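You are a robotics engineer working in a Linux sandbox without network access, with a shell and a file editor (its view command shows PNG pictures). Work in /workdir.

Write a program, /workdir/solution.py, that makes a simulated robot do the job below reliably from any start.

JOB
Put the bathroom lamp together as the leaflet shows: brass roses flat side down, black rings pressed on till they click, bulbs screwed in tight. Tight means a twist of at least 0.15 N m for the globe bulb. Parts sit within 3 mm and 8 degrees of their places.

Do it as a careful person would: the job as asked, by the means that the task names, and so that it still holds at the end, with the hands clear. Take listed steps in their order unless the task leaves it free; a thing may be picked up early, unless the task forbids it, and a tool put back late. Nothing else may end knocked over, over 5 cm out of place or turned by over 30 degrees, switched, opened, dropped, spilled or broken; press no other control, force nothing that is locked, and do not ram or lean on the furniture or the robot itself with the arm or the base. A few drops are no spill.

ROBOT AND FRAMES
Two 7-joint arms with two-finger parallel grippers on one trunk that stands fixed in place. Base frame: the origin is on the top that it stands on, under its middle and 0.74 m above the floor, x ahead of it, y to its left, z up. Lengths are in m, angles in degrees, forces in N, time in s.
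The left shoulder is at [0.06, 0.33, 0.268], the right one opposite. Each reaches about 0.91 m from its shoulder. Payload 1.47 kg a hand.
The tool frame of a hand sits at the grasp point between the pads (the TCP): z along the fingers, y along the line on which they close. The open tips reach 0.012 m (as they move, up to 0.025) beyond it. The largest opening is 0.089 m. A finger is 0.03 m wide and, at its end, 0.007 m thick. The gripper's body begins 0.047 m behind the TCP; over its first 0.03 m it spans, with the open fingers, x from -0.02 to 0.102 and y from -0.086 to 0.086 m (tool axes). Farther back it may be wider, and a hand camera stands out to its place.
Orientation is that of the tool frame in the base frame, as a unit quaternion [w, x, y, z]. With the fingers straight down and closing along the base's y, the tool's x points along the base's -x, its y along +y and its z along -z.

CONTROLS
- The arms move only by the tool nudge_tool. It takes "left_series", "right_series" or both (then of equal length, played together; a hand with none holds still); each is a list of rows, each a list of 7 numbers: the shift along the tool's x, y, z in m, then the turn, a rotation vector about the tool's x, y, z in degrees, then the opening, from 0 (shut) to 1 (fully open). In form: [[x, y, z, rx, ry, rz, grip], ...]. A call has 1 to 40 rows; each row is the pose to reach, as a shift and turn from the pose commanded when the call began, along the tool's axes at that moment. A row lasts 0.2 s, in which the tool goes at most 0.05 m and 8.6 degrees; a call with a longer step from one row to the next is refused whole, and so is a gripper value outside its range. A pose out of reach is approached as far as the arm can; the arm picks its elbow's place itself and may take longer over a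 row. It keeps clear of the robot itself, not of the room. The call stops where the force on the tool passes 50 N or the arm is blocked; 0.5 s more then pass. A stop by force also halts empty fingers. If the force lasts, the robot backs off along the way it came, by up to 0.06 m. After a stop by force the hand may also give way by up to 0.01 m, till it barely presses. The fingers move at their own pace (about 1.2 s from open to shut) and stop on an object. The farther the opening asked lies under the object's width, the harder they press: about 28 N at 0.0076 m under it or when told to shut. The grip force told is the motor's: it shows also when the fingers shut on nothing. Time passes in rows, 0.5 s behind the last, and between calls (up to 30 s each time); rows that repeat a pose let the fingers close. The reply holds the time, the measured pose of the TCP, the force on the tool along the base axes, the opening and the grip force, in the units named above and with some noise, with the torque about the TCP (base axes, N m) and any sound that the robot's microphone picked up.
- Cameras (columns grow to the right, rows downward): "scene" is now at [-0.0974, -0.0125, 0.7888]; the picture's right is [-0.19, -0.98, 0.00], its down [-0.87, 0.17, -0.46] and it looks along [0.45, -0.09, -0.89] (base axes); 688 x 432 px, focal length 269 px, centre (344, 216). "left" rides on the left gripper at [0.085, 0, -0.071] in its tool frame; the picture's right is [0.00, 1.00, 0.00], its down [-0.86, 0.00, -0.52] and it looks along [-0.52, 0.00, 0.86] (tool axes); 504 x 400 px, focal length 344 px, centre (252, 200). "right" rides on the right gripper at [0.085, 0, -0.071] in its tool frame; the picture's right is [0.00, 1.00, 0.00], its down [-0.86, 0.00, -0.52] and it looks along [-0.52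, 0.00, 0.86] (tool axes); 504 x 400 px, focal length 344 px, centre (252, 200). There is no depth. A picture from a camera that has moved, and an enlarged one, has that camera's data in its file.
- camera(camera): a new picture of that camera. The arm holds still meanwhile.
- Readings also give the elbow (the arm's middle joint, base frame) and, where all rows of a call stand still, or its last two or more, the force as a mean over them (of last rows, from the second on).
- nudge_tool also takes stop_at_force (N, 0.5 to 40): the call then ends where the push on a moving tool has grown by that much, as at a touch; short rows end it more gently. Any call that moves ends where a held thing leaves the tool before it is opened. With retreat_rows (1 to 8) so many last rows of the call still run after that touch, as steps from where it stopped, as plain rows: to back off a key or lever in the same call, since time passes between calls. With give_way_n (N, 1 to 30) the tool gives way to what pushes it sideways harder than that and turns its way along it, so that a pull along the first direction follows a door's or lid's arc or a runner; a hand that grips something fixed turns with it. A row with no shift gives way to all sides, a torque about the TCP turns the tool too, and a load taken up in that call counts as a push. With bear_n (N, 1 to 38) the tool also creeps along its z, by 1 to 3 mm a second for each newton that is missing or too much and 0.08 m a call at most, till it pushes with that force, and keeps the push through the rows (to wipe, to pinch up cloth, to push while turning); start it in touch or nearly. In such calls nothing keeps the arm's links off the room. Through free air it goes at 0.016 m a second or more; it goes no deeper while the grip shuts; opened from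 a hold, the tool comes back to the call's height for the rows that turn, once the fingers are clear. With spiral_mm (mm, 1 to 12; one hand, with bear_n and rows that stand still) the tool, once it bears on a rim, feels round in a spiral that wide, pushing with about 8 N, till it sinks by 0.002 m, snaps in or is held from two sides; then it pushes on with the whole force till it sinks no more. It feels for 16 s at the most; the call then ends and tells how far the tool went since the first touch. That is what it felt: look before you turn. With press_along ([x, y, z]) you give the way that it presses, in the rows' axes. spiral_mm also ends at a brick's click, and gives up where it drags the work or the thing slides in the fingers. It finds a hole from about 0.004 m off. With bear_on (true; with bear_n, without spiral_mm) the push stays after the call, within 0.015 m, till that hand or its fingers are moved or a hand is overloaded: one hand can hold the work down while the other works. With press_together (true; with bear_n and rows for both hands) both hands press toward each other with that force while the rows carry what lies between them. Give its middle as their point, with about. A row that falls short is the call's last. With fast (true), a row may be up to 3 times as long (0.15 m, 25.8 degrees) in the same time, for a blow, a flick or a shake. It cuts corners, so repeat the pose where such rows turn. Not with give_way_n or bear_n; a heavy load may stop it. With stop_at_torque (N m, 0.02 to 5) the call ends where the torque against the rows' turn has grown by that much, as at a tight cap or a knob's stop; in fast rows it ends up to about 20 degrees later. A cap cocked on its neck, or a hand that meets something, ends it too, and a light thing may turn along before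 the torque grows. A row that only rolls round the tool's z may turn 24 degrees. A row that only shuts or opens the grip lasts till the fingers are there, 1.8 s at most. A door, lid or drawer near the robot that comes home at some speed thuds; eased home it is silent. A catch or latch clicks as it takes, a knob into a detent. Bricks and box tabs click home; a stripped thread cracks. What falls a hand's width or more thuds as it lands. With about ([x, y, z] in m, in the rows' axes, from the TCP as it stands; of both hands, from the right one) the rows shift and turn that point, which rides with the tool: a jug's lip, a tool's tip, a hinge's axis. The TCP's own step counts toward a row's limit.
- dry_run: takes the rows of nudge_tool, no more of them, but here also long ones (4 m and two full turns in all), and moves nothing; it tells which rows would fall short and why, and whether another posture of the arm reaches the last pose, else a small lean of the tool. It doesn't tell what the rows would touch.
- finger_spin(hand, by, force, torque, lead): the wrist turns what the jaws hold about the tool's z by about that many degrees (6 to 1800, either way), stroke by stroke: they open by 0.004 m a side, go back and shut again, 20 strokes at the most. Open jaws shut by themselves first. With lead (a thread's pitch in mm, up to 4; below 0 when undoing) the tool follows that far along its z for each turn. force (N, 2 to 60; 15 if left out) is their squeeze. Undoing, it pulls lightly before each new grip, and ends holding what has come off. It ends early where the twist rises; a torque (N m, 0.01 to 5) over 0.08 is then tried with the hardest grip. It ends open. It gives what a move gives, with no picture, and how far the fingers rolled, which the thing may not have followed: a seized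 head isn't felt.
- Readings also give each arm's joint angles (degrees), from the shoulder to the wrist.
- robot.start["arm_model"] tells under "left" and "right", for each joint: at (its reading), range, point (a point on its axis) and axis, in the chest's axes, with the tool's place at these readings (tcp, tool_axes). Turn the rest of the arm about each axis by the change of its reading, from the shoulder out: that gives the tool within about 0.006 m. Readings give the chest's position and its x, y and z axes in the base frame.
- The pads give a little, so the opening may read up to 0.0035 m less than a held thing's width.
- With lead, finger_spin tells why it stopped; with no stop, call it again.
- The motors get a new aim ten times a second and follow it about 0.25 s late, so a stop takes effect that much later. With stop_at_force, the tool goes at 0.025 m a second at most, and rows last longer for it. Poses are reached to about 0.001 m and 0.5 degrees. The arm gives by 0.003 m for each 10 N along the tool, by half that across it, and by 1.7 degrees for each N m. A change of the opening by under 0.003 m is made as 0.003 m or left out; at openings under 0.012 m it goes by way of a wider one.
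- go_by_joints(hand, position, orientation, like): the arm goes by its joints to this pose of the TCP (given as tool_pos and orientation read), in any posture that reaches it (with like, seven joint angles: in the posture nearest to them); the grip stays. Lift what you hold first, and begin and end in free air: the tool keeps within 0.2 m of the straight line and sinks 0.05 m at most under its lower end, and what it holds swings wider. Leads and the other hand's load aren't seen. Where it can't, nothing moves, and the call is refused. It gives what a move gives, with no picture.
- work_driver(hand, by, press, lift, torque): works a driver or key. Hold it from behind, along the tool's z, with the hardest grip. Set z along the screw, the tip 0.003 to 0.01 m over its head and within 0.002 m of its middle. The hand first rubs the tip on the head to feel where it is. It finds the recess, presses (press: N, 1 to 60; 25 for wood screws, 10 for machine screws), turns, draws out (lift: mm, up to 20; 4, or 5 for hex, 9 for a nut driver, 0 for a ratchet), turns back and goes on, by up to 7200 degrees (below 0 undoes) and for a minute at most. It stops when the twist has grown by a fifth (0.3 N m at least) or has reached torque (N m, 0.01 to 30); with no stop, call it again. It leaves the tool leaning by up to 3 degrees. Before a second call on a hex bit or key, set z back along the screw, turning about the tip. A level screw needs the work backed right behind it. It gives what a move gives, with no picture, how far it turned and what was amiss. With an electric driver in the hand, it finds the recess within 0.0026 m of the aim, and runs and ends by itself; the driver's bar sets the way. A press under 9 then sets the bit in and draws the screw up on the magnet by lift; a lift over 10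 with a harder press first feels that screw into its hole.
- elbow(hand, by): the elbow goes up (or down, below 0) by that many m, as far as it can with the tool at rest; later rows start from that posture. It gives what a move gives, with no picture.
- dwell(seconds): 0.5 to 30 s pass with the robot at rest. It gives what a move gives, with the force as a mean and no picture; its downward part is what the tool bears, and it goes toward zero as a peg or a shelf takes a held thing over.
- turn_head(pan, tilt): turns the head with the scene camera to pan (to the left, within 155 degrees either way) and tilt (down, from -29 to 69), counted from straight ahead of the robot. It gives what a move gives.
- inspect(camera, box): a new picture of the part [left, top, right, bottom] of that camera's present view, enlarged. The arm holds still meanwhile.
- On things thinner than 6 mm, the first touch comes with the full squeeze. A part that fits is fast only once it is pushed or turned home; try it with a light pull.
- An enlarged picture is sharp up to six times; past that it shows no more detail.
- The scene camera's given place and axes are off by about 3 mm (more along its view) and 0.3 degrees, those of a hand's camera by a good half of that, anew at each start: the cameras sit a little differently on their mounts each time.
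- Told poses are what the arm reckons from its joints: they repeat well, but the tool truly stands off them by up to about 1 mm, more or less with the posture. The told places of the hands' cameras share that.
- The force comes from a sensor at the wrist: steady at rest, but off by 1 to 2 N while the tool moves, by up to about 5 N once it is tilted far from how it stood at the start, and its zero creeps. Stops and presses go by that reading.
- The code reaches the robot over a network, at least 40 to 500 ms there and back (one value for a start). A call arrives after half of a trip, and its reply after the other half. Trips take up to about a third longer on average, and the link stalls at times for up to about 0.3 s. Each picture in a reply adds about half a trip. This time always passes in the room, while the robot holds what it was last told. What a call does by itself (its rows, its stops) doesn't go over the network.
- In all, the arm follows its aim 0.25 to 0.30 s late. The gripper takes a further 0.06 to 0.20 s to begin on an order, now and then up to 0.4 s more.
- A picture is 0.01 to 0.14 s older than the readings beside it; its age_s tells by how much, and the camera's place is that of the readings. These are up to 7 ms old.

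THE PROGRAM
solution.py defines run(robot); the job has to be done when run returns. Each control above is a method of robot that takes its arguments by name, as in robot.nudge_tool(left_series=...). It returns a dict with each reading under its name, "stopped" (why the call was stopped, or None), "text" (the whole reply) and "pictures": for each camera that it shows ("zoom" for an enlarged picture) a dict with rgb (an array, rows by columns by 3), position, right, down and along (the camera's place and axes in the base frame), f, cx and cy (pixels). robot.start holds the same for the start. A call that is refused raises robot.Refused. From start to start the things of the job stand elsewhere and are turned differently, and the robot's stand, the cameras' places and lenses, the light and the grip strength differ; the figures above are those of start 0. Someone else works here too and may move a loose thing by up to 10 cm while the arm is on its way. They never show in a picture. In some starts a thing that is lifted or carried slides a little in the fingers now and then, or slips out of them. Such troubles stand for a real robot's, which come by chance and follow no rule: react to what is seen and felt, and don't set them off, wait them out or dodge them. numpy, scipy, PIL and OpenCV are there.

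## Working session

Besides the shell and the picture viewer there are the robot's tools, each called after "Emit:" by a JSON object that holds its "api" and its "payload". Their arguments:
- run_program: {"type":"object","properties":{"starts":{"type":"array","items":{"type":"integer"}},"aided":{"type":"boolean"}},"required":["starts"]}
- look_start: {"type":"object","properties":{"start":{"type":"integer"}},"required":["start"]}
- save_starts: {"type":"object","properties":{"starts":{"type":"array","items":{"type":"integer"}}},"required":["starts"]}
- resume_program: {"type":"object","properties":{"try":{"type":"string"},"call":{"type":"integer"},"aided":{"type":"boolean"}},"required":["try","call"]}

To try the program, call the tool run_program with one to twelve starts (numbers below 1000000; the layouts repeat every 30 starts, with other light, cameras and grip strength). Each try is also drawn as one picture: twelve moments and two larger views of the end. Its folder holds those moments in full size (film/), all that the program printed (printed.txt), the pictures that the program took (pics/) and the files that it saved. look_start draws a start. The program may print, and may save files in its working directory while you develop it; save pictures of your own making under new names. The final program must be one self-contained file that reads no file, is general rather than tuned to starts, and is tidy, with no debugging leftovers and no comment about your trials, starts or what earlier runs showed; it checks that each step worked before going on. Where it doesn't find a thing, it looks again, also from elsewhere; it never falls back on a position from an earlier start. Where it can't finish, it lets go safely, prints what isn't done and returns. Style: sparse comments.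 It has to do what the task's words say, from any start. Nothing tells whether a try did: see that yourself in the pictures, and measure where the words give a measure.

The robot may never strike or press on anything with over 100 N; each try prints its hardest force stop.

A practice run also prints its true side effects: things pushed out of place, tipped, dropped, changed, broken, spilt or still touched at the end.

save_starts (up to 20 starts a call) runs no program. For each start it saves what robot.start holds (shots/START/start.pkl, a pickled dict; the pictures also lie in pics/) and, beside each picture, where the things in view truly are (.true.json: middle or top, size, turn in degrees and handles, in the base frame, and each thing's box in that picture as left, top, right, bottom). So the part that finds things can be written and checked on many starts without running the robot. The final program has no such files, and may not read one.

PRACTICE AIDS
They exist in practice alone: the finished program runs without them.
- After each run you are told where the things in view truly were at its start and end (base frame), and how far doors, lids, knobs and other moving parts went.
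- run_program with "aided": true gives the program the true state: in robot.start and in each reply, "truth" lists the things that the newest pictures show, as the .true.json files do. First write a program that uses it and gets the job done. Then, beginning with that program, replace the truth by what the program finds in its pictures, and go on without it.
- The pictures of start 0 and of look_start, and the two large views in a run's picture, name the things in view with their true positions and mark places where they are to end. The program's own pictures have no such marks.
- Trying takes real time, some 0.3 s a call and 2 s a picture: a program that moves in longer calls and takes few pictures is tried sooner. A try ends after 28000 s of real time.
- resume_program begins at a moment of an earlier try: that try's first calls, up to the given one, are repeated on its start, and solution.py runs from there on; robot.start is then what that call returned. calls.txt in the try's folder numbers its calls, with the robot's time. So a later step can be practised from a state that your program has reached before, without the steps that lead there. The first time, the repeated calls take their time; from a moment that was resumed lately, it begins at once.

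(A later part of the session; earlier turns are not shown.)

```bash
        """Finds how the camera sits off its told place from the way one socket seems to move between views."""
        for _ in range(3):
            rows, places = [], []
            for shot in shots:
                view = shot.view()
                score, place = self.sight(view, socket)
                if score < 0.5:
                    note('calibration score', score)  #dev
                    return False
                ray = place + (0.06 - place[2]) * UP - view.eye
                rows.append(np.c_[np.eye(2), ((np.outer(ray / ray[2], UP) - np.eye(3)) @ shot.rot)[:2]])
                places.append(place[:2])
            solution = np.linalg.lstsq(np.vstack(rows), np.concatenate(places), rcond=None)[0]
            shots[0].arm.mount_error += solution[2:]
        note('calibrated', shots[0].arm.name, shots[0].arm.mount_error, solution, 1000 * (np.vstack(rows) @ solution - np.concatenate(places)))  #dev
        socket.place = np.array([*solution[:2], BAR_TOP])
        return np.linalg.norm(shots[0].arm.mount_error) < 0.02

    def settle(self, view, kind, foot, axis):
        """The part fitted near there, resting on whatever floor is at that place."""
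        waist = foot + kind.waist * axis
        height = self.room.floor(waist) + kind.solid.standing_height(axis) + kind.waist * axis[2]
        foot = view.slid_to(waist, height) - kind.waist * axis
        foot, axis = view.refine(kind.solid, foot, axis, LEVEL, [UP] if abs(axis[2]) < 0.6 else [], kind.waist)
        return Part(kind, foot, axis, view.score(kind.solid, foot, axis) * view.has_colour(kind, foot, axis))

    def scan(self, shot, sought=None, rests=2):
        """Renews the list of loose parts within this picture. Only the sought kind is looked for in other poses."""
        foot, heading = self.room.leaflet
        stacks = [solid.placed(socket.at(z), UP) for socket in self.room.sockets for solid, z in socket.stack]
        view, found = shot.view([foot + LEAFLET.corners @ turn_about("z", heading).T, *stacks]), []
        for kind in filter(self.room.wanting, KINDS):
            rough = [Part(kind, foot, axis, score) for axis in kind.rests(rests if kind is sought else 1)
                     for score, foot in view.sweep(kind.solid, axis, kind.solid.standing_height(axis) + 0.003, 0.35)
                     if view.has_colour(kind, foot, axis)]
            found += [self.settle(view, kind, part.foot, part.axis) for part in distinct(rough)]
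        unseen = [part for part in self.room.parts if not view.shows_all(part.kind.solid.placed(part.foot, part.axis))
                  or part.kind is not sought and part.lying]
        self.room.parts = distinct([*filter(self.plausible, found), *unseen])
        for part in self.room.loose(BULB):
            if not part.lying and all(apart(cup.centre, part.foot) > 0.03 for cup in self.room.cups):
                self.room.cups.append(Block(part.foot, CUP_TOP, 0.013))
        note('scan', dev_report(self.room))  #dev

    def plausible(self, part):
        doubted = any(part.kind is phantom.kind and part.overlaps(phantom) for phantom in self.phantoms)
        return (part.score > (0.72 if doubted else 0.45)
                and min(apart(part.waist, SHOULDER * [1, side, 1]) for side in (1, -1)) > 0.075
                and min(apart(part.waist, socket.place) for socket in self.room.sockets) > 0.025
                and (part.kind is not BULB or part.lying or self.room.floor(part.foot) == TRAY_FLOOR))

    def examine(self, shot, part):
        """The part as it is seen from close by, or None if it isn't there."""
        view, kind, floor = shot.view(), part.kind, self.room.floor(part.waist)
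        fits = []
        for axis in kind.rests(3 if part.lying else 2):
            foot = (part.waist - kind.waist * axis) * [1, 1, 0] + (floor + kind.solid.standing_height(axis)) * UP
            fits.append((*view.best_shift(kind.solid, foot, axis, patch(0.015, 0.001)), axis))
        fits = [self.settle(view, kind, foot, axis) for _, foot, axis in sorted(fits, key=lambda fit: -fit[0])[:4]]
        seen = max(fits, key=lambda fit: fit.score)
        if not seen.lying and kind is not BULB:
            tipped = max((self.free_fit(view, fit) for fit in fits if not fit.lying), key=lambda fit: fit.score)
            note('  tipped', tipped.score, tilt_of(tipped.axis), tipped.foot - seen.foot)  #dev
            if tipped.score > seen.score + 0.1:
                seen = tipped
        note('  examine', [round(float(f.score), 2) for f in fits], seen.foot, seen.axis, dev_error(seen))  #dev
        return seen if seen.score > 0.5 else None

    def free_fit(self, view, part, screens=lambda foot: ()):
        """The part fitted in all ways, for when it may lie across or hang on something."""
        kind, fits = part.kind, []
        shifts = grid(*[np.arange(-0.006, 0.0061, 0.0015)] * 2, np.arange(-0.004, 0.0121, 0.002))
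        for lean in [UP] + [direction(tilt, heading) for tilt in (10, 22) for heading in range(0, 360, 40)]:
            axis = lean * np.sign(part.axis[2])
            fits.append((*view.best_shift(kind.solid, part.waist - kind.waist * axis, axis, shifts), axis))
        _, foot, axis = max(fits, key=lambda fit: fit[0])
        foot, axis = view.refine(kind.solid, foot, axis, np.eye(3), LEVEL, kind.waist)
        return Part(kind, foot, axis, view.score(kind.solid, foot, axis) * view.has_colour(kind, foot, axis))

    def check_hold(self, shot, hold):
        """Brings the hold up to date with how the part sits in the fingers; tells whether it is seen there."""
        view, kind, rot = shot.view(past_fingers=False), hold.kind, shot.rot
        solid, middle = kind.solid, shot.pos + rot @ (hold.foot + kind.height / 2 * hold.axis)

        def fit(axis, shifts, slides, turns=()):
            _, foot = view.best_shift(solid, middle - kind.height / 2 * axis, axis, shifts)
            foot, axis = view.refine(solid, foot, axis, slides, turns, kind.waist)
            return Part(kind, foot, axis, view.score(solid, foot, axis))

        axis, span, play = rot @ hold.axis, np.arange(-0.014, 0.0141, 0.001), [-0.001, 0, 0.001]
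        seen = fit(axis, grid(span, play) @ [axis, rot[:, 1]], [axis, rot[:, 1]])
        first = seen  #dev
        others = [fit(way * rot @ turn_about("y", turn) @ hold.axis, grid(span, play, span) @ rot.T, rot.T, rot.T[:2])
                  for way in ((1, -1) if kind in (ROSE, RING) else (1,)) for turn in (0, -12, 12, -25, 25)]
        other = max(others, key=lambda part: part.score)
        if other.score > seen.score + 0.07:
            seen = other
            if abs(seen.axis @ axis) > np.cos(np.radians(5)):
                axis = np.sign(seen.axis @ axis) * axis
                seen = Part(kind, seen.waist - kind.waist * axis, axis, seen.score)
        note('  hold', first.score, (first.foot - shot.pos) @ rot - hold.foot, 'free', other.score, (other.foot - shot.pos) @ rot - hold.foot, np.degrees(np.arccos(other.axis @ rot @ hold.axis)), dev_error(seen))  #dev
        if seen.score > 0.4:
            hold.foot, hold.axis = (seen.foot - shot.pos) @ rot, seen.axis @ rot
        return seen.score > 0.4

    def part_on(self, shot, socket, kind):
        """The part of this kind that is on the socket, seated or not; None if there is none."""
        view, solid = shot.view(), kind.solid
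        shifts = grid(*[np.arange(-0.001, 0.0011, 0.001)] * 2, np.arange(-0.002, 0.002, 0.0005))
        _, foot = max((view.best_shift(solid, socket.at(z), UP, shifts, socket.screens(solid, z))
                       for z in np.arange(kind.seat, SOCKET_TOP + 0.003, 0.004)), key=lambda fit: fit[0])
        screens = socket.screens(solid, foot[2])
        foot, _ = view.refine(solid, foot, UP, np.eye(3), screens=screens)
        seen = Part(kind, foot, UP, view.score(solid, foot, UP, screens) * view.has_colour(kind, foot, UP))
        if seen.score < 0.55:
            seen = self.free_fit(view, Part(kind, socket.at(max(kind.seat + 0.008, 0.064)), UP))
        note('  on socket', seen.score, seen.foot - socket.at(kind.seat), tilt_of(seen.axis), dev_error(seen))  #dev
        return seen if seen.score >= 0.55 else None


def distinct(parts):
    kept = []
    for part in sorted(parts, key=lambda part: -part.score):
        if not any(part.overlaps(other) for other in kept):
            kept.append(part)
    return kept
'''
s=s.replace("def free_fit(self, view, part, screens=lambda foot: ()):","def free_fit(self, view, part):")
open('p_eyes.py','w').write(s)
E
cat > p_dev.py <<'E'


# ---- dev logging
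import pickle, sys
LOG=[]; TRUTH=[]
TN={'rose':'lamp rose','sleeve':'fluted sleeve','ring':'locking ring','bulb':'globe bulb'}
NOTES=open('out.txt','w',buffering=1)
def note(*a): print(*[np.round(x,4).tolist() if isinstance(x,(np.ndarray,float,np.floating)) else x for x in a],file=NOTES)
def dev_save(arm, reply):
    n=len(LOG); tag=sys._getframe(2).f_code.co_name; pic=reply['pictures'][arm.name]
    TRUTH[:]=reply.get('truth') or []
    cv2.imwrite(f'd{n:03d}_{tag}.png', pic['rgb'][...,::-1])
    pos,rot=arm.measured(); h=arm.hold
    LOG.append(dict(file=f'd{n:03d}_{tag}.png',tag=tag,arm=arm.name,pos=pos,rot=rot,width=float(arm.read('width')),truth=list(TRUTH),delta=arm.mount_error.copy(),
        hold=h and (h.kind.name,h.foot,h.axis),sockets=[(s.place,[k.name for k in s.fitted]) for s in JOB[0].room.sockets],pic={k:v for k,v in pic.items() if k!='rgb'}))
    pickle.dump(LOG,open('log.pkl','wb')); note(f'  [d{n:03d} {tag}]')
JOB=[]
def dev_error(p):
    T=[t for t in TRUTH if t['name']==TN[p.kind.name]]
    if not T: return ''
    t=min(T,key=lambda t:np.linalg.norm(p.block.centre-t['centre']))
    return 'ERR %s tilt %.0f/%.0f'%(((p.block.centre-t['centre'])*1000).round(1).tolist(),tilt_of(p.axis),t['tilt'])
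def dev_report(room):
    return ' | '.join(k.name+' '+' '.join('%.2f@%.3f,%.3f%s'%(p.score,*p.waist[:2],'' if p.axis[2]>.9 else '/%.0f'%tilt_of(p.axis)) for p in room.loose(k)) for k in KINDS)
def dev_text(arm): return [l[:200] for l in arm.reply['text'].split('\n') if not l.startswith(('left_','right_','chest','clock'))]
E
cat > p_job.py <<'E'


@dataclass
class Stance:
    """A way to do a step: the poses it goes through, of which only the last may be close to the work."""
    cost: float
    poses: list
    opening: float
    points: np.ndarray
    hold: Hold = None


def camera_over(place, yaw):
    return Pose(np.array([*place[:2], 0.45]), yaw, 20.0).about(CAMERA_MOUNT)


def aside(pose):
    """The pose drawn back from the camera's side, so that what lay under the fingers is in view."""
    return Pose(pose.pos + 0.055 * direction(90, pose.yaw), pose.yaw, np.clip(pose.lean, -25, 25))


class Mover:
    """Takes the arms from place to place, one at a time, clear of what is in the room."""

    def __init__(self, robot, room):
        self.room = room
        self.arms = [Arm(robot, "left"), Arm(robot, "right")]
        self.active = None
        self.variety, self.dice = 0.0, np.random.default_rng(0)

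    def by_distance(self, place):
        return sorted(self.arms, key=lambda arm: apart(arm.shoulder, place))

    def outline(self, arm):
        points = hand_points(arm.opening)
        return np.vstack([hand_points(2 * arm.hold.kind.radius), arm.hold.points()]) if arm.hold else points

    def routes(self, arm, goal):
        """Clear ways to the goal, the low and direct ones first."""
        start, points = arm.pose, self.outline(arm)
        middle = start.towards(goal, 0.5)
        detours = [[]] + [[replace(middle, pos=np.array([x, y, 0.0]))]
                          for x in (0.28, 0.34) for y in (middle.pos[1], 0.22 * arm.side, 0.33 * arm.side)]
        high = max(start.pos[2], goal.pos[2])
        levels = [(start.pos[2], goal.pos[2])] + [(z, z) for z in (high, high + 0.03, high + 0.06, 0.37) if high <= z]
        for first, last in levels:
            for detour in detours:
                path = [start.at_height(first), *(p.at_height(max(first, last)) for p in detour), goal.at_height(last)]
                poses = arm.steps(path, 0.03, 15.0)
                poses = poses[next((k for k, pose in enumerate(poses) if apart(pose.pos, start.pos) > 0.002), 0):]
                folded = min(0.14, arm.wrist_room(start), arm.wrist_room(goal)) - 0.005
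                if min(map(arm.wrist_room, poses)) > folded and self.room.gap(poses, points) > 0.008:
                    yield path + [goal]

    def ranked(self, arm, stances, work=None):
        """The stances that are clear and within the wrist's range, the best first."""
        fit = []
        for stance in stances:
            first, last = stance.poses[0], stance.poses[-1]
            room = min(map(arm.wrist_room, stance.poses))
            turn = arm.side * (first.yaw - arm.bearing(first.pos))
            if room > 0.115 and 10 < turn < 350:
                gap = min(self.room.gap(stance.poses[:-1] or [last], stance.points) - 0.006,
                          self.room.gap([last], stance.points, work))
                if gap > 0.002:
                    stance.cost += (60 * max(0.02 - gap, 0) + 100 * max(0.15 - room, 0) + abs(turn - 130) / 400
                                    + abs(first.yaw - arm.pose.yaw) / 400 + self.variety * self.dice.random())
                    fit.append(stance)
        return sorted(fit, key=lambda stance: stance.cost)

    def approach(self, arm, stances):
        """Goes to the start of the first stance that the arm can carry out; None if there is none."""
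        for stance in islice(stances, 40):
            self.use(arm)
            arm.opening = stance.opening
            for path in islice(self.routes(arm, stance.poses[0]), 2):
                if arm.can_follow(*path, *stance.poses[1:]):
                    p = stance.poses[-1]; note(' stance', arm.name, 'cost', stance.cost, 'angles', p.angles.round(), 'turn', round(arm.side * (p.yaw - arm.bearing(p.pos))), 'wrist', arm.wrist_room(p), 'open', stance.opening, 'via', len(path) - 3, 'z', path[-2].pos[2], 't', arm.reply['clock'])  #dev
                    if not arm.move(*path, rest=1):
                        raise Trouble(f"the {arm.name} arm was stopped on its way")
                    return stance
        return None

    def travel(self, arm, goal):
        for path in islice(self.routes(arm, goal), 12):
            if arm.can_follow(*path):
                if arm.move(*path, rest=1):
                    return
                break
        note(' swinging')  #dev
        arm.move(arm.pose.at_height(max(arm.pose.pos[2], 0.36)))
        if not (arm.swing_to(goal.at_height(0.36)) and arm.move(goal, rest=1)):
            raise Trouble(f"the {arm.name} arm finds no way")

    def park(self, arm):
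        self.travel(arm, Pose(np.array([0.27, 0.54 * arm.side, 0.30]), 140.0 * arm.side))
        arm.straighten()

    def use(self, arm):
        if self.active not in (None, arm):
            self.park(self.active)
        self.active = arm
        return arm

    def look_down_on(self, place):
        """A picture of the table around this place, if an arm can get there."""
        arm = self.by_distance(place)[0]
        stances = [Stance(0, [camera_over(place, yaw)], FULL_OPENING, hand_points(FULL_OPENING))
                   for yaw in arm.yaws(place)]
        return self.approach(arm, self.ranked(arm, stances)) and arm.shoot()


class Job:
    def __init__(self, robot):
        self.robot = robot
        self.room = Room()
        self.eyes = Eyes(self.room)
        self.mover = Mover(robot, self.room)
        self.spot = None
        self.faults = []

    def survey(self):
        left, right = self.mover.arms
        for arm in (left, right):
            x, y, _ = arm.pose.pos
            arm.move(Pose(np.array([min(x, 0.4), y, 0.36]), 0.0 if abs(arm.pose.yaw) < 180 else arm.pose.yaw))
        shots = []
        for arm in (left, right):
            arm.swing_to(camera_over((0.32, 0.25 * arm.side), 90.0 * arm.side))
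            shots.append(arm.shoot())
        left.move(Pose(np.array([0.27, 0.54, 0.36]), 140.0))
        self.mover.use(right)
        for x, y, yaw in (0.28, 0, 0), (0.2, 0, 0), (0.34, 0, -90), (0.25, -0.12, -45), (0.25, 0.12, 0):
            right.move(camera_over((x, y), yaw), rest=1)
            shots.append(right.shoot())
            views = [shot.view() for shot in shots]
            if (self.room.leaflet or self.eyes.find_leaflet(views)) and self.eyes.find_sockets(views):
                break
        else:
            raise Trouble("the lamp bar and its leaflet weren't found")
        for arm in (right, left):
            if not any(self.calibrate(arm, self.room.sockets[k]) for k in (1, 0, 2)):
                arm.mount_error = np.zeros(3)
        for place in (None, (0.3, 0.38), (0.3, -0.38), (0.36, 0.3), (0.36, -0.3)):
            shots += filter(None, [place and self.mover.look_down_on(np.array([*place, 0]))])
            if self.eyes.find_trays([shot.view() for shot in shots]):
                break
        note('trays', [(t.centre.round(3), t.half, round(t.heading)) for t in self.room.trays])  #dev
        for shot in shots:
            self.eyes.scan(shot)
        for tray, kinds in zip(sorted(self.room.trays, key=lambda tray: -tray.centre[1]), (KINDS[:2], KINDS[2:])):
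            if not all(map(self.enough, kinds)) and (shot := self.mover.look_down_on(tray.centre)):
                self.eyes.scan(shot)

    def calibrate(self, arm, socket):
        stances = []
        for yaw in arm.yaws(socket.place)[:14]:
            over = Pose(socket.at(0.135), yaw)
            poses = [aside(over), over, *(replace(over, yaw=yaw + arm.side * turn) for turn in (45, 90, 135, 180))]
            stances.append(Stance(0, poses, FULL_OPENING, hand_points(FULL_OPENING)))
        stance = self.mover.approach(arm, self.mover.ranked(arm, stances))
        if not stance:
            return False
        arm.mount_error = np.zeros(3)
        shots = [arm.move(stance.poses[k], rest=1) and arm.shoot() for k in (0, 1, -1)]
        return all(shots) and self.eyes.calibrate(shots, socket)

    def enough(self, kind):
        return len(self.room.loose(kind)) >= len(self.room.wanting(kind))

    def search(self, kind, near):
        """Looks over the table, from this place outward, till enough parts of the kind are found."""
        near = np.array([np.clip(near[0], 0.2, 0.45), np.clip(near[1], -0.5, 0.5), 0])
        places = sorted(grid([0.2, 0.42], [-0.48, -0.18, 0.18, 0.48], [0]), key=lambda place: apart(place, near))
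        shots = []
        for place in [near, *places]:
            if shot := self.mover.look_down_on(place):
                shots.append(shot)
                self.eyes.find_trays([shot.view()])
                self.eyes.scan(shot, kind)
                if self.enough(kind):
                    return
        for shot in shots:
            if len(kind.tilts) > 2 and not self.enough(kind):
                self.eyes.scan(shot, kind, rests=3)

    def grasp(self, part, yaw, lean, margin):
        """The stance that takes the part as deep between the fingers as the floor allows, or None."""
        kind, width = part.kind, 2 * part.kind.radius
        if part.lying and kind is not BULB:
            yaw += (heading_of(part.axis) - yaw + 90) % 180 - 90
        _, across, along = part.axis @ Pose(UP, yaw, lean).rot
        cant = 0.0 if part.lying or kind is BULB else np.degrees(np.arctan(-across / along))
        points = hand_points(width + margin, width)
        for offset in (0.0, -0.009 * np.sign(lean)):
            pose = Pose(part.waist, yaw, lean, cant).about([offset, 0, tip_reach(width) - kind.depth])
            rise = max(self.room.lift_needed(pose.place(points)), 0)
            if not rise:
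                break
        pose = pose.shifted(rise * UP)
        hold = Hold(kind, (part.foot - pose.pos) @ pose.rot, part.axis @ pose.rot, pose)
        if kind is SLEEVE and hold.axis[2] > 0:
            hold.foot, hold.axis = hold.foot + kind.height * hold.axis, -hold.axis
        bite = tip_reach(width) - hold.waist[2]
        if bite < (0.004 if kind is BULB else 0.0005) or abs(hold.axis[1]) > 0.65 or 76 < hold.slant < 150:
            return None
        cost = (abs(lean) + abs(cant)) / 12 + min(hold.slant, 180 - hold.slant) / 20 + 4 * abs(hold.axis[1])
        cost += 3 * (1 - bite / kind.depth) + 0.015 / margin
        return Stance(cost, [pose.shifted(0.09 * UP), pose], width + margin, points, hold)

    def grasps(self, arm, part, socket):
        """The ways to take the part that also let this arm put it on the socket, the best first."""
        yaws = arm.yaws(part.waist)
        if part.lying and part.kind is not BULB:
            yaws = heading_of(part.axis) + 180 * np.arange(-2, 3)
        stances = [self.grasp(part, yaw, lean, margin) for yaw in yaws
                   for lean in (0, -15, 15, -25, 25, 35, 45) for margin in (0.016, 0.007)]
        return (stance for stance in self.mover.ranked(arm, filter(None, stances), part)
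                if stance.hold.flipped or self.insertions(arm, stance.hold, socket))

    def insertions(self, arm, hold, socket):
        kind, stances = hold.kind, []
        hand = hand_points(2 * kind.radius + 0.014, 2 * kind.radius)
        points = np.vstack([hand, hold.points()])
        for yaw in arm.yaws(socket.place):
            above, seated = (hold.pose(socket.at(z), yaw) for z in (SOCKET_TOP + 0.03, kind.seat))
            rise = max(self.room.lift_needed(seated.place(hand), socket.blocks) - 0.001, 0)
            if kind.seat + rise < kind.engaged - 0.002:
                stances.append(Stance(100 * rise, [aside(above), above, seated.shifted(rise * UP)], arm.opening, points))
        return self.mover.ranked(arm, stances, socket)

    def fetch(self, kind, socket):
        """Picks up a loose part of this kind, and tells with which arm."""
        for part in sorted(self.room.loose(kind), key=lambda part: (part.score < 0.6, -part.foot[0])):
            for arm in self.mover.by_distance(part.waist):
                if stance := self.mover.approach(arm, self.grasps(arm, part, socket)):
                    self.take(arm, *self.aim_at(arm, part, stance, socket))
                    arm.straighten()
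                    return arm
        raise Trouble(f"no {kind.name} was found within reach")

    def aim_at(self, arm, part, stance, socket):
        """Looks at the part from close by, and takes another stance if it lies otherwise than was thought."""
        for _ in range(3):
            seen = self.eyes.examine(arm.shoot(), part)
            self.room.parts.remove(part)
            if not seen:
                self.eyes.phantoms.append(part)
                raise Trouble(f"a {part.kind.name} is no longer where it was")
            self.room.parts.append(seen)
            part, pose = seen, stance.poses[-1]
            same = self.grasp(part, pose.yaw, pose.lean, round(stance.opening - 2 * part.kind.radius, 4))
            if same and self.mover.ranked(arm, [same], part) and same.cost < stance.cost + 1 + self.mover.variety \
                    and abs(same.hold.slant - stance.hold.slant) < 15:
                self.spot = part.waist
                return part, same
            stance = self.mover.approach(arm, self.grasps(arm, part, socket))
            if not stance:
                break
        raise Trouble(f"a {part.kind.name} lies where the fingers can't get at it")

    def take(self, arm, part, stance):
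        kind, pose = part.kind, stance.poses[-1]
        clear = part.block.top + 0.006 - pose.place(stance.points)[:, 2].min()
        if not (arm.move(pose.shifted(clear * UP), rest=1) and arm.move(pose, step=0.02, rest=1, stop_at_force=8)):
            raise Trouble(f"the fingers met something beside a {kind.name}")
        arm.grip(2 * kind.radius - kind.squeeze)
        note('  gripped', arm.read('width'), arm.read('grip_force'), arm.read('ft_force'))  #dev
        if not arm.grips(kind):
            arm.grip(stance.opening)
            raise Trouble(f"the fingers missed a {kind.name}")
        self.room.parts = [other for other in self.room.parts if other is not part]
        arm.hold = stance.hold
        lift = max(0.1 - pose.place(arm.hold.points())[:, 2].min(), 0.04)
        if not (arm.move(pose.shifted(0.02 * UP), step=0.01) and arm.move(pose.shifted(lift * UP)) and arm.grips(kind)):
            raise Trouble(f"a {kind.name} wasn't lifted")

    def turn_over(self, giver):
        """Passes a part that lay upside down to the other hand, which takes it from below."""
        hold, kind = giver.hold, giver.hold.kind
        taker = next(arm for arm in self.mover.arms if arm is not giver)
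        middle, width = np.array([0.32, 0.0, 0.27]), 2 * kind.radius
        offer = Pose(middle, 90.0 * giver.side, 90 - np.degrees(np.arcsin(hold.axis[0]))).about(hold.foot)
        ready = Pose(middle + [0, 0.28 * taker.side, 0], 180.0 * taker.side)
        rest = Pose(middle + [0, 0.28 * giver.side, 0], offer.yaw)
        foot = (tip_reach(width) + 0.001) * UP
        try:
            self.mover.travel(giver, rest)
            if not (giver.move(replace(offer, pos=rest.pos), offer, rest=1) and giver.grips(kind)
                    and self.eyes.check_hold(giver.shoot(), hold)):
                raise Trouble(f"a {kind.name} was lost while it was turned over")
            pos, rot = giver.measured()
            grasp = Pose(pos + rot @ hold.foot, ready.yaw, 0.0, -90.0 * taker.side).about(foot)
            taker.opening = width + 0.016
            self.mover.travel(taker, ready)
            if not (taker.move(replace(grasp, pos=ready.pos), grasp.shifted([0, 0.04 * taker.side, 0]), rest=1)
                    and taker.move(grasp, step=0.01, rest=1, stop_at_force=8)):
                raise Trouble("the hands didn't meet")
            taker.grip(width - kind.squeeze)
            if not taker.grips(kind):
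                taker.grip(width + 0.016)
                raise Trouble(f"the other hand missed a {kind.name}")
            giver.grip(width + 0.016)
            giver.hold, taker.hold = None, Hold(kind, foot, -UP, Pose(UP, 0.0))
        finally:
            for arm, pose in sorted([(giver, rest), (taker, ready)], key=lambda pair: bool(pair[0].hold)):
                if abs(arm.pose.lean) + abs(arm.pose.cant) > 45:
                    arm.move(replace(arm.pose, pos=pose.pos), pose)
                if arm is taker and not arm.hold:
                    self.mover.park(arm)
        self.mover.use(taker)
        return taker

    def carry_to(self, arm, socket):
        """Brings the held part beside the socket and sights both; tells with which arm, and in which stance."""
        kind = arm.hold.kind
        for _ in range(4):
            if arm.hold.flipped:
                arm = self.turn_over(arm)
            stance = self.mover.approach(arm, self.insertions(arm, arm.hold, socket))
            if not stance:
                raise Trouble(f"the {arm.name} arm can't bring a {kind.name} to its socket")
            shot, axis = arm.shoot(), arm.hold.axis
            if not (arm.grips(kind) and self.eyes.check_hold(shot, arm.hold)):
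                raise Trouble(f"a {kind.name} doesn't sit in the fingers")
            score, place = self.eyes.sight(shot.view(), socket)
            note('  socket', score, place - socket.place, dev_socket(place))  #dev
            if score < 0.45:
                self.find_bar_again(arm)
            else:
                socket.place = place
                if arm.hold.axis @ axis > 0.97:
                    return arm, stance
        raise Trouble("a socket can't be sighted")

    def find_bar_again(self, arm):
        views = []
        for x in (0.29, 0.2, 0.36):
            self.mover.travel(arm, camera_over((x, 0.0), 0.0))
            held = [arm.pose.place(arm.hold.points())] if arm.hold else []
            views.append(arm.shoot().view(held))
            if self.eyes.find_sockets(views):
                return
        raise Trouble("the lamp bar is no longer found")

    def foot_height(self, arm):
        pos, rot = arm.measured()
        return (pos + rot @ arm.hold.foot)[2]

    def insert(self, arm, socket, stance):
        """Lowers the held part onto the socket by feel; tells whether it went on, or has left the fingers there."""
        hold, kind, yaw = arm.hold, arm.hold.kind, stance.poses[0].yaw
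        rim, seated = (hold.pose(socket.at(z), yaw) for z in (SOCKET_TOP + 0.008, kind.seat - 0.001))
        hand = hand_points(2 * kind.radius + 0.014, 2 * kind.radius)
        seated = seated.shifted(max(self.room.lift_needed(seated.place(hand), socket.blocks) - 0.002, 0) * UP)
        arm.snapped = False
        if not arm.move(rim.shifted(0.022 * UP), rim, step=0.02, rest=2):
            return not arm.grips(kind)
        for attempt in range(5):
            before = arm.pose.pos[2]
            if attempt == 2:
                down = [float(v) for v in -arm.rot[2]]
                arm.move(arm.pose, rest=1, bear_n=9, spiral_mm=4, press_along=down)
                arm.resync([arm.pose])
            elif arm.move(arm.pose.at_height(seated.pos[2]), step=0.003, rest=1, stop_at_force=6):
                note('  inserted', self.foot_height(arm) - kind.seat, arm.read('ft_force'))  #dev
                return True
            height = self.foot_height(arm)
            note('  push', attempt, height - kind.seat, arm.pose.pos - rim.pos, arm.read('ft_force'), arm.snapped, dev_text(arm) if attempt == 2 else '')  #dev
            if not arm.grips(kind) or height < max(kind.seat + 0.003, 0.0 if kind is not BULB else kind.engaged):
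                return True
            if height < kind.engaged and before - arm.pose.pos[2] < 0.001:
                return True
        arm.move(arm.pose.at_height(rim.pos[2] + 0.022), step=0.01)
        return False

    def let_go(self, arm):
        arm.grip(2 * arm.hold.kind.radius + 0.014)
        arm.hold = None

    def look_at(self, arm, socket, kind):
        """Rises clear, and tells how a part of this kind sits on the socket."""
        top = max(SOCKET_TOP, kind.seat + kind.height)
        arm.move(arm.pose.at_height(max(top + 0.06, arm.pose.pos[2])), rest=1)
        if abs(arm.pose.lean) < 30 and abs(arm.pose.cant) < 15 and apart(arm.pose.pos, socket.place) < 0.03:
            if part := self.eyes.part_on(arm.shoot(), socket, kind):
                return part
        self.mover.variety += 1
        self.stand_over(arm, socket.at(top + 0.02), FULL_OPENING, socket)
        self.mover.variety -= 1
        return self.eyes.part_on(arm.shoot(), socket, kind)

    def stand_over(self, arm, place, opening, socket):
        """Goes above the place with the fingers straight down; gives the pose at the place."""
        stances = [Stance(0, [pose.shifted(0.05 * UP), pose], opening, hand_points(opening))
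                   for pose in (Pose(place, yaw) for yaw in arm.yaws(place))]
        stance = self.mover.approach(arm, self.mover.ranked(arm, stances, socket))
        if not stance:
            raise Trouble(f"the {arm.name} arm can't get over a socket")
        return stance.poses[-1]

    def press_ring(self, arm, socket):
        """Presses on the ring with both fingertips, harder step by step, till it clicks."""
        touch = self.stand_over(arm, socket.at(RING.seat + RING.height + tip_reach(0.022)), 0.022, socket)
        arm.move(touch.shifted(0.008 * UP), rest=3)
        idle = arm.read("ft_force")[2]
        arm.move(touch.shifted(-0.004 * UP), step=0.003, stop_at_force=6)
        for _ in range(12):
            push = arm.read("ft_force")[2] - idle
            note('  press', push, arm.measured()[0] - touch.pos, arm.snapped)  #dev
            if arm.snapped or push > 46:
                break
            arm.move(arm.pose.shifted(-np.clip((48 - push) / 4000, 0.001, 0.003) * UP), rest=1)
        arm.move(touch.shifted(0.02 * UP))
        return arm.snapped

    def screw_bulb(self, arm):
        """Turns the bulb that is between the fingers till it is tight."""
        arm.hold = None
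        for _ in range(4):
            stop = arm.spin(by=720, force=15, torque=0.3, lead=2.8)
            note('  spin', stop, arm.reply.get('fingers rolled'), arm.pose.pos, [l for l in arm.reply['text'].split('\n') if 'heard' in l])  #dev
            if stop:
                return "torque" in stop
        return False

    def secure(self, arm, socket, part):
        """Works a part that is on its socket home; tells whether it is fast now."""
        if part.kind is RING:
            return self.press_ring(arm, socket)
        place = socket.at(part.foot[2] + BULB.waist - BULB.depth + tip_reach(2 * BULB.radius))
        pose = self.stand_over(arm, place, 0.065, socket)
        return arm.move(pose, step=0.02, rest=1, stop_at_force=8) and self.screw_bulb(arm)

    def take_off(self, arm, part, socket):
        """Takes a part that hangs askew on the socket back into the hand."""
        stances = [self.grasp(part, yaw, 0, 0.016) for yaw in arm.yaws(part.waist)]
        stance = self.mover.approach(arm, self.mover.ranked(arm, filter(None, stances), socket))
        if not stance:
            raise Trouble(f"a {part.kind.name} hangs askew on its socket")
        self.take(arm, part, stance)

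    def fit(self, kind, socket, check_first):
        """One go at getting a part of this kind onto the socket, seated and fast."""
        arm, fast = self.mover.active, False
        part = check_first and self.look_at(arm, socket, kind)
        if not part:
            arm = self.fetch(kind, socket)
        for _ in range(6):
            if arm.hold:
                arm, stance = self.carry_to(arm, socket)
                self.at_socket = True
                if not self.insert(arm, socket, stance):
                    continue
                if kind is BULB and arm.grips(kind) and arm.hold.slant < 3 and abs(arm.hold.waist[0]) < 0.0015:
                    fast = self.screw_bulb(arm)
                else:
                    self.let_go(arm)
                    fast = kind in (ROSE, SLEEVE) or kind is RING and arm.snapped
            elif kind in (RING, BULB) and part.foot[2] < kind.engaged + 0.001:
                fast = self.secure(arm, socket, part)
            elif part.foot[2] > kind.seat + 0.003 or tilt_of(part.axis) > 6:
                self.take_off(arm, part, socket)
                continue
            else:
                return
            part = self.look_at(arm, socket, kind)
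            if not part:
                self.at_socket = False
                raise Trouble(f"a {kind.name} didn't stay on its socket")
            if fast and part.foot[2] < kind.seat + 0.003 and tilt_of(part.axis) < 6:
                return
        raise Trouble(f"a {kind.name} doesn't go home")

    def put_down(self, arm):
        """Sets the held part down where it was taken from, the way it lay."""
        hold = arm.hold
        poses = [Pose(self.spot, yaw, hold.taken.lean, hold.taken.cant).about(hold.waist) for yaw in arm.yaws(self.spot)]
        stances = [Stance(0, [pose.shifted(0.09 * UP), pose], arm.opening, self.mover.outline(arm)) for pose in poses]
        stance = self.mover.approach(arm, self.mover.ranked(arm, stances))
        if stance:
            pose = stance.poses[-1]
            arm.move(pose.shifted(0.03 * UP))
            arm.move(pose.shifted(-0.01 * UP), step=0.005, stop_at_force=5)
        else:
            arm.move(arm.pose.at_height(0.02), step=0.005, stop_at_force=5)
        self.let_go(arm)

    def clear_hands(self):
        """After a trouble: empties the hands and raises them; tells where the work was."""
        for arm in self.mover.arms:
            if arm.hold and not arm.grips(arm.hold.kind):
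                arm.hold = None
            if arm.pose.pos[2] < 0.2:
                arm.move(arm.pose.at_height(0.2), step=0.02)
            if arm.hold:
                self.put_down(arm)
                arm.move(arm.pose.at_height(0.2), step=0.02)
        return self.mover.active.pose.pos

    def complete(self, kind, socket):
        """Tries again, each time after a new look and in a somewhat different way."""
        self.at_socket, problem = False, None
        for attempt in range(8):
            self.mover.variety = 0.5 * max(attempt - 1, 0)
            try:
                if attempt:
                    near = self.clear_hands()
                if (attempt or not self.room.loose(kind)) and not self.at_socket:
                    self.search(kind, near if attempt else self.mover.active.pose.pos)
                self.fit(kind, socket, self.at_socket or not self.enough(kind))
                socket.fitted.append(kind)
                return
            except (Trouble, self.robot.Refused) as trouble:
                note('TROUBLE', trouble, 't', self.mover.active.reply['clock'], self.mover.active.pose.pos, dev_text(self.mover.active))  #dev
                if not self.at_socket and problem and not self.room.loose(kind) and "within reach" in str(problem): pass  #dev
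                problem = trouble
        self.faults.append(f"{kind.name} on the socket at {np.round(socket.place[:2], 2)}: {problem}")
        self.clear_hands()

    def assemble(self):
        self.survey()
        for count, kind in enumerate(KINDS):
            shoulder = self.mover.arms[int(kind in (RING, BULB))].shoulder
            for socket in sorted(self.room.sockets, key=lambda socket: -apart(socket.place, shoulder)):
                if len(socket.fitted) == count:
                    note(kind.name.upper(), socket.place, 't', self.mover.active.reply['clock'])  #dev
                    self.complete(kind, socket)


def run(robot):
    job = Job(robot)
    JOB.append(job)  #dev
    try:
        job.assemble()
        for arm in job.mover.arms:
            job.mover.park(arm)
    except (Trouble, robot.Refused) as trouble:
        job.faults.append(str(trouble))
    for fault in job.faults:
        print("Not done:", fault)
    note('END', job.faults, job.mover.active.reply['clock'])  #dev
E
cat >> p_dev.py <<'E'
def dev_socket(place):
    for t in TRUTH:
        if t['name']=='lamp bar':
            d=[place[:2]-t['centre'][:2]-k*.11*direction(90,t['yaw'])[:2] for k in(-1,0,1)]
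            return 'ERR %s'%(min(d,key=np.linalg.norm)*1000).round(1).tolist()
    return ''
E
cat > build.sh <<'E'
cd /workdir/dev
if [ "$1" = final ]; then cat p_head.py p_kinds.py p_view.py p_arm.py p_room.py p_eyes.py p_job.py | grep -v '#dev$' > ../solution.py
else cat p_head.py p_kinds.py p_view.py p_arm.py p_room.py p_eyes.py p_dev.py p_job.py $1 > ../solution.py; fi
python3 -m pyflakes ../solution.py 2>/dev/null || python3 -c "import ast;ast.parse(open('/workdir/solution.py').read())"
E
sh build.sh; wc -l ../solution.py
```

```text
1427 ../solution.py
```

Emit:
{"api": "run_program", "payload": {"starts": [18], "aided": true}}

```text
start 18: the program ran to its end; ended at 1323 s after 758 calls; force stops 2, the hardest at 50 N; side effects: none; picture: runs/021_start18/film.png
truly, at the start (base frame, m): lamp bar middle [0.248, 0.07, 0.035], turned -55.0 degrees; lamp rose middle [0.182, 0.35, 0.012], turned -90.0 degrees; fluted sleeve middle [0.182, 0.435, 0.018], turned -90.0 degrees; lamp rose middle [0.27, 0.35, 0.012], turned -90.0 degrees; fluted sleeve middle [0.27, 0.435, 0.018], turned -90.0 degrees; lamp rose middle [0.358, 0.35, 0.012], turned -90.0 degrees; fluted sleeve middle [0.358, 0.435, 0.018], turned -90.0 degrees; locking ring middle [0.185, -0.21, 0.01], turned -88.0 degrees; globe bulb middle [0.188, -0.294, 0.045], turned -88.0 degrees; locking ring middle [0.273, -0.206, 0.01], turned -88.0 degrees; globe bulb middle [0.276, -0.291, 0.045], turned -88.0 degrees; locking ring middle [0.361, -0.203, 0.01], turned -88.0 degrees; globe bulb middle [0.364, -0.288, 0.045], turned -88.0 degrees; bathroom lamp leaflet middle [0.517, 0.08, 0.133], turned -90.0 degrees; blue sleeve tray middle [0.27, 0.39, 0.006], turned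 -90.0 degrees; blue bulb tray middle [0.275, -0.251, 0.011], turned -88.0 degrees
truly, at the end (base frame, m): lamp bar middle [0.231, 0.09, 0.035], turned -55.0 degrees; lamp rose middle [0.232, 0.089, 0.031], turned -176.0 degrees; lamp rose middle [0.168, 0.181, 0.031], turned -128.0 degrees; fluted sleeve middle [0.27, 0.435, 0.018], turned -90.0 degrees; lamp rose middle [0.357, 0.356, 0.012], turned -4.0 degrees; fluted sleeve middle [0.232, 0.09, 0.05], turned -94.0 degrees; locking ring middle [0.185, -0.21, 0.01], turned -88.0 degrees; globe bulb middle [0.188, -0.294, 0.045], turned -88.0 degrees; locking ring middle [0.273, -0.206, 0.01], turned -88.0 degrees; globe bulb middle [0.276, -0.291, 0.045], turned -88.0 degrees; locking ring middle [0.231, 0.09, 0.069], turned -40.0 degrees; globe bulb middle [0.231, 0.09, 0.091], turned -31.0 degrees; blue sleeve tray middle [0.27, 0.39, 0.006], turned -90.0 degrees; blue bulb tray middle [0.275, -0.251, 0.011], turned -88.0 degrees
Not done: rose on the socket at [ 0.3  -0.01]: a rose doesn't go home
Not done: rose on the socket at [0.17 0.17]: a rose hangs askew on its socket
```

```bash
cd /workdir/runs/021_start18; head -70 out.txt | cut -c1-230
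```

```text
  [d000 survey]
  [d001 survey]
  [d002 survey]
leaflet 1.5923 [0.422, 0.078, 0.0] 0
sockets [5.1, 3.53, 3.4, 2.67, 2.62] 0.9136 [0.3111, -0.0221, 0.024] 0.8757 [0.2482, 0.0686, 0.024] 0.8545 [0.1849, 0.1599, 0.024]
 stance right cost 0.2255 angles [-170.0, 0.0, 0.0] turn 235 wrist 0.3821 open 0.0888 via 0 z 0.135 t 13.4
  [d003 calibrate]
  [d004 calibrate]
  [d005 calibrate]
calibrated right [-0.0012, 0.0013, 0.0038] [0.2478, 0.0693, -0.0001, 0.0, 0.0001] [-0.0164, 0.0938, 0.0164, -0.0938, -0.0, 0.0]
 stance left cost 0.1443 angles [271.0, 0.0, 0.0] turn 325 wrist 0.2704 open 0.0888 via 0 z 0.135 t 10.0
  [d006 calibrate]
  [d007 calibrate]
  [d008 calibrate]
calibrated left [-0.0027, 0.0011, 0.0043] [0.2474, 0.0706, 0.0, 0.0, -0.0] [-0.0055, -0.0, 0.0055, 0.0, -0.0, 0.0]
trays [(array([0.273, 0.389]), array([0.095, 0.14 ]), 90), (array([ 0.276, -0.248]), array([0.14 , 0.095]), 2)]
scan rose 0.95@0.271,0.351 0.93@0.359,0.351 0.89@0.184,0.351 | sleeve 0.84@0.271,0.435 0.83@0.359,0.434 0.82@0.184,0.435 | ring  | bulb 
scan rose 0.95@0.271,0.351 0.93@0.359,0.351 0.89@0.184,0.351 | sleeve 0.84@0.271,0.435 0.83@0.359,0.434 0.82@0.184,0.435 | ring 0.84@0.273,-0.206 0.83@0.361,-0.203 0.83@0.185,-0.209 | bulb 0.95@0.188,-0.294 0.95@0.276,-0.291 0.94@
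scan rose 0.95@0.271,0.351 0.93@0.359,0.351 0.89@0.184,0.351 | sleeve 0.84@0.271,0.435 0.83@0.359,0.434 0.82@0.184,0.435 | ring 0.83@0.273,-0.206 0.80@0.185,-0.209 0.78@0.360,-0.203 | bulb 0.95@0.188,-0.294 0.95@0.276,-0.291 0.94@
ROSE [0.3111, -0.0221, 0.024] t 59.4
 stance left cost 2.6795 angles [179.0, 0.0, 0.0] turn 175 wrist 0.2238 open 0.068 via 0 z 0.1183 t 59.4
  [d009 aim_at]
  tipped 0.89 0.8404 [0.0016, -0.0001, 0.0029]
  examine [0.88, 0.76] [0.3576, 0.3502, 0.005] [0.0, 0.0, 1.0] ERR [-0.4, 0.2, -0.5] tilt 0/0
  gripped 0.0524 21.3 [-0.1, -0.3, 0.4]
 stance left cost 0.247 angles [90.0, -0.0, -0.0] turn 145 wrist 0.3574 open 0.044 via 0 z 0.1233 t 82.9
  [d010 carry_to]
  hold 0.8646 [-0.0, 0.0001, -0.0006] free 0.8808 [0.0003, 0.0, -0.0008] 0.4863 ERR [-0.6, -0.6, 1.2] tilt 0/0
  socket 0.7295 [-0.0012, 0.0024, 0.0] ERR [-1.2, 0.4]
  push 0 0.0007 [0.0001, -0.0004, -0.0533] [-0.2, 0.0, 0.8] False 
  [d011 look_at]
  on socket 0.8682 [0.0002, -0.0018, 0.0045] 0.0 ERR [-0.8, -1.5, 4.0] tilt 0/0
 stance left cost 0.9751 angles [90.0, 0.0, 0.0] turn 145 wrist 0.3565 open 0.068 via 0 z 0.1382 t 98.2
  gripped 0.052 22.2 [0.0, -0.4, 0.7]
 stance left cost 0.2761 angles [91.0, -0.0, 0.0] turn 145 wrist 0.3547 open 0.044 via 0 z 0.1198 t 107.8
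  [d012 carry_to]
  hold 0.9017 [-0.0, -0.0001, 0.0023] free 0.8999 [-0.0004, -0.0001, 0.0027] 0.1974 ERR [-1.1, -1.1, 1.6] tilt 0/0
  socket 0.6242 [0.0, -0.0, 0.0] ERR [-1.2, 0.4]
  push 0 0.0018 [0.0001, -0.0011, -0.0522] [0.1, -1.2, 1.0] False 
  [d013 look_at]
  on socket 0.855 [0.0003, -0.0013, 0.0044] 0.0 ERR [-0.8, -1.0, 3.9] tilt 0/0
 stance left cost 0.9752 angles [90.0, 0.0, 0.0] turn 145 wrist 0.3561 open 0.068 via 0 z 0.1382 t 120.8
  gripped 0.0524 22.7 [0.1, -0.5, 0.6]
 stance left cost 0.276 angles [91.0, -0.0, -0.0] turn 145 wrist 0.3547 open 0.044 via 0 z 0.1198 t 130.6
  [d014 carry_to]
  hold 0.889 [0.0, -0.0002, 0.0031] free 0.8387 [-0.0001, -0.0002, 0.0032] 0.56 ERR [-0.6, -1.2, 1.5] tilt 0/0
  socket 0.6707 [-0.0, 0.0, 0.0] ERR [-1.2, 0.4]
  push 0 0.0013 [0.0004, -0.0005, -0.0527] [0.2, -1.1, 0.9] False 
  [d015 look_at]
  on socket 0.8437 [0.0003, -0.0016, 0.0045] 0.0 ERR [-0.8, -1.3, 4.0] tilt 0/0
 stance left cost 0.9752 angles [80.0, 0.0, 0.0] turn 135 wrist 0.3563 open 0.068 via 0 z 0.1383 t 143.4
  gripped 0.054 26.0 [-0.2, -0.1, 0.5]
  !! [6.1, 2.4, 48.5, 134.4, -2.4, 43.8, -43.1] ["left joints allow a turn about the tool's z of: [130.0, -210.0]", 'stopped in row 2 (left hand): the held thing left the tool; the commanded pose is now the measured one']
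TROUBLE a rose wasn't lifted t 153.5 [0.3098, -0.0213, 0.1204] ["left joints allow a turn about the tool's z of: [130.0, -210.0]", 'stopped in row 2 (left hand): the held thing left the tool; the commanded pose is now the measured
  [d016 look_at]
  on socket 0.8951 [-0.0007, -0.002, 0.0064] 0.0 ERR [-0.8, -1.7, 5.9] tilt 0/0
 stance left cost 0.9503 angles [80.0, 0.0, 0.0] turn 135 wrist 0.3562 open 0.068 via 0 z 0.1402 t 156.3
  gripped 0.054 25.5 [0.4, -0.6, 0.8]
 stance left cost 0.2523 angles [81.0, -0.0, -0.0] turn 135 wrist 0.3547 open 0.044 via 0 z 0.1198 t 166.4
  [d017 carry_to]
  hold 0.9215 [0.0, -0.0001, 0.004] free 0.9104 [-0.0004, -0.0001, 0.0043] 0.1507 ERR [-1.4, -1.2, 1.4] tilt 0/0
  socket 0.6721 [-0.0002, 0.0001, 0.0] ERR [-1.4, 0.5]
  push 0 0.0152 [-0.0004, -0.0013, -0.0388] [1.6, -3.1, -0.9] False 
  push 1 0.0018 [0.0001, -0.0014, -0.0522] [0.2, -1.4, 0.5] False 
  [d018 look_at]
  on socket 0.7967 [-0.0, -0.0012, 0.0037] 0.0 ERR [-1.3, -1.8, 3.2] tilt 0/0
 stance left cost 0.9503 angles [80.0, 0.0, 0.0] turn 135 wrist 0.3555 open 0.068 via 0 z 0.1375 t 180.4
  gripped 0.054 25.0 [0.0, -0.2, 0.1]
 stance left cost 0.252 angles [81.0, -0.0, -0.0] turn 135 wrist 0.3545 open 0.044 via 0 z 0.1198 t 190.3
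  [d019 carry_to]
```

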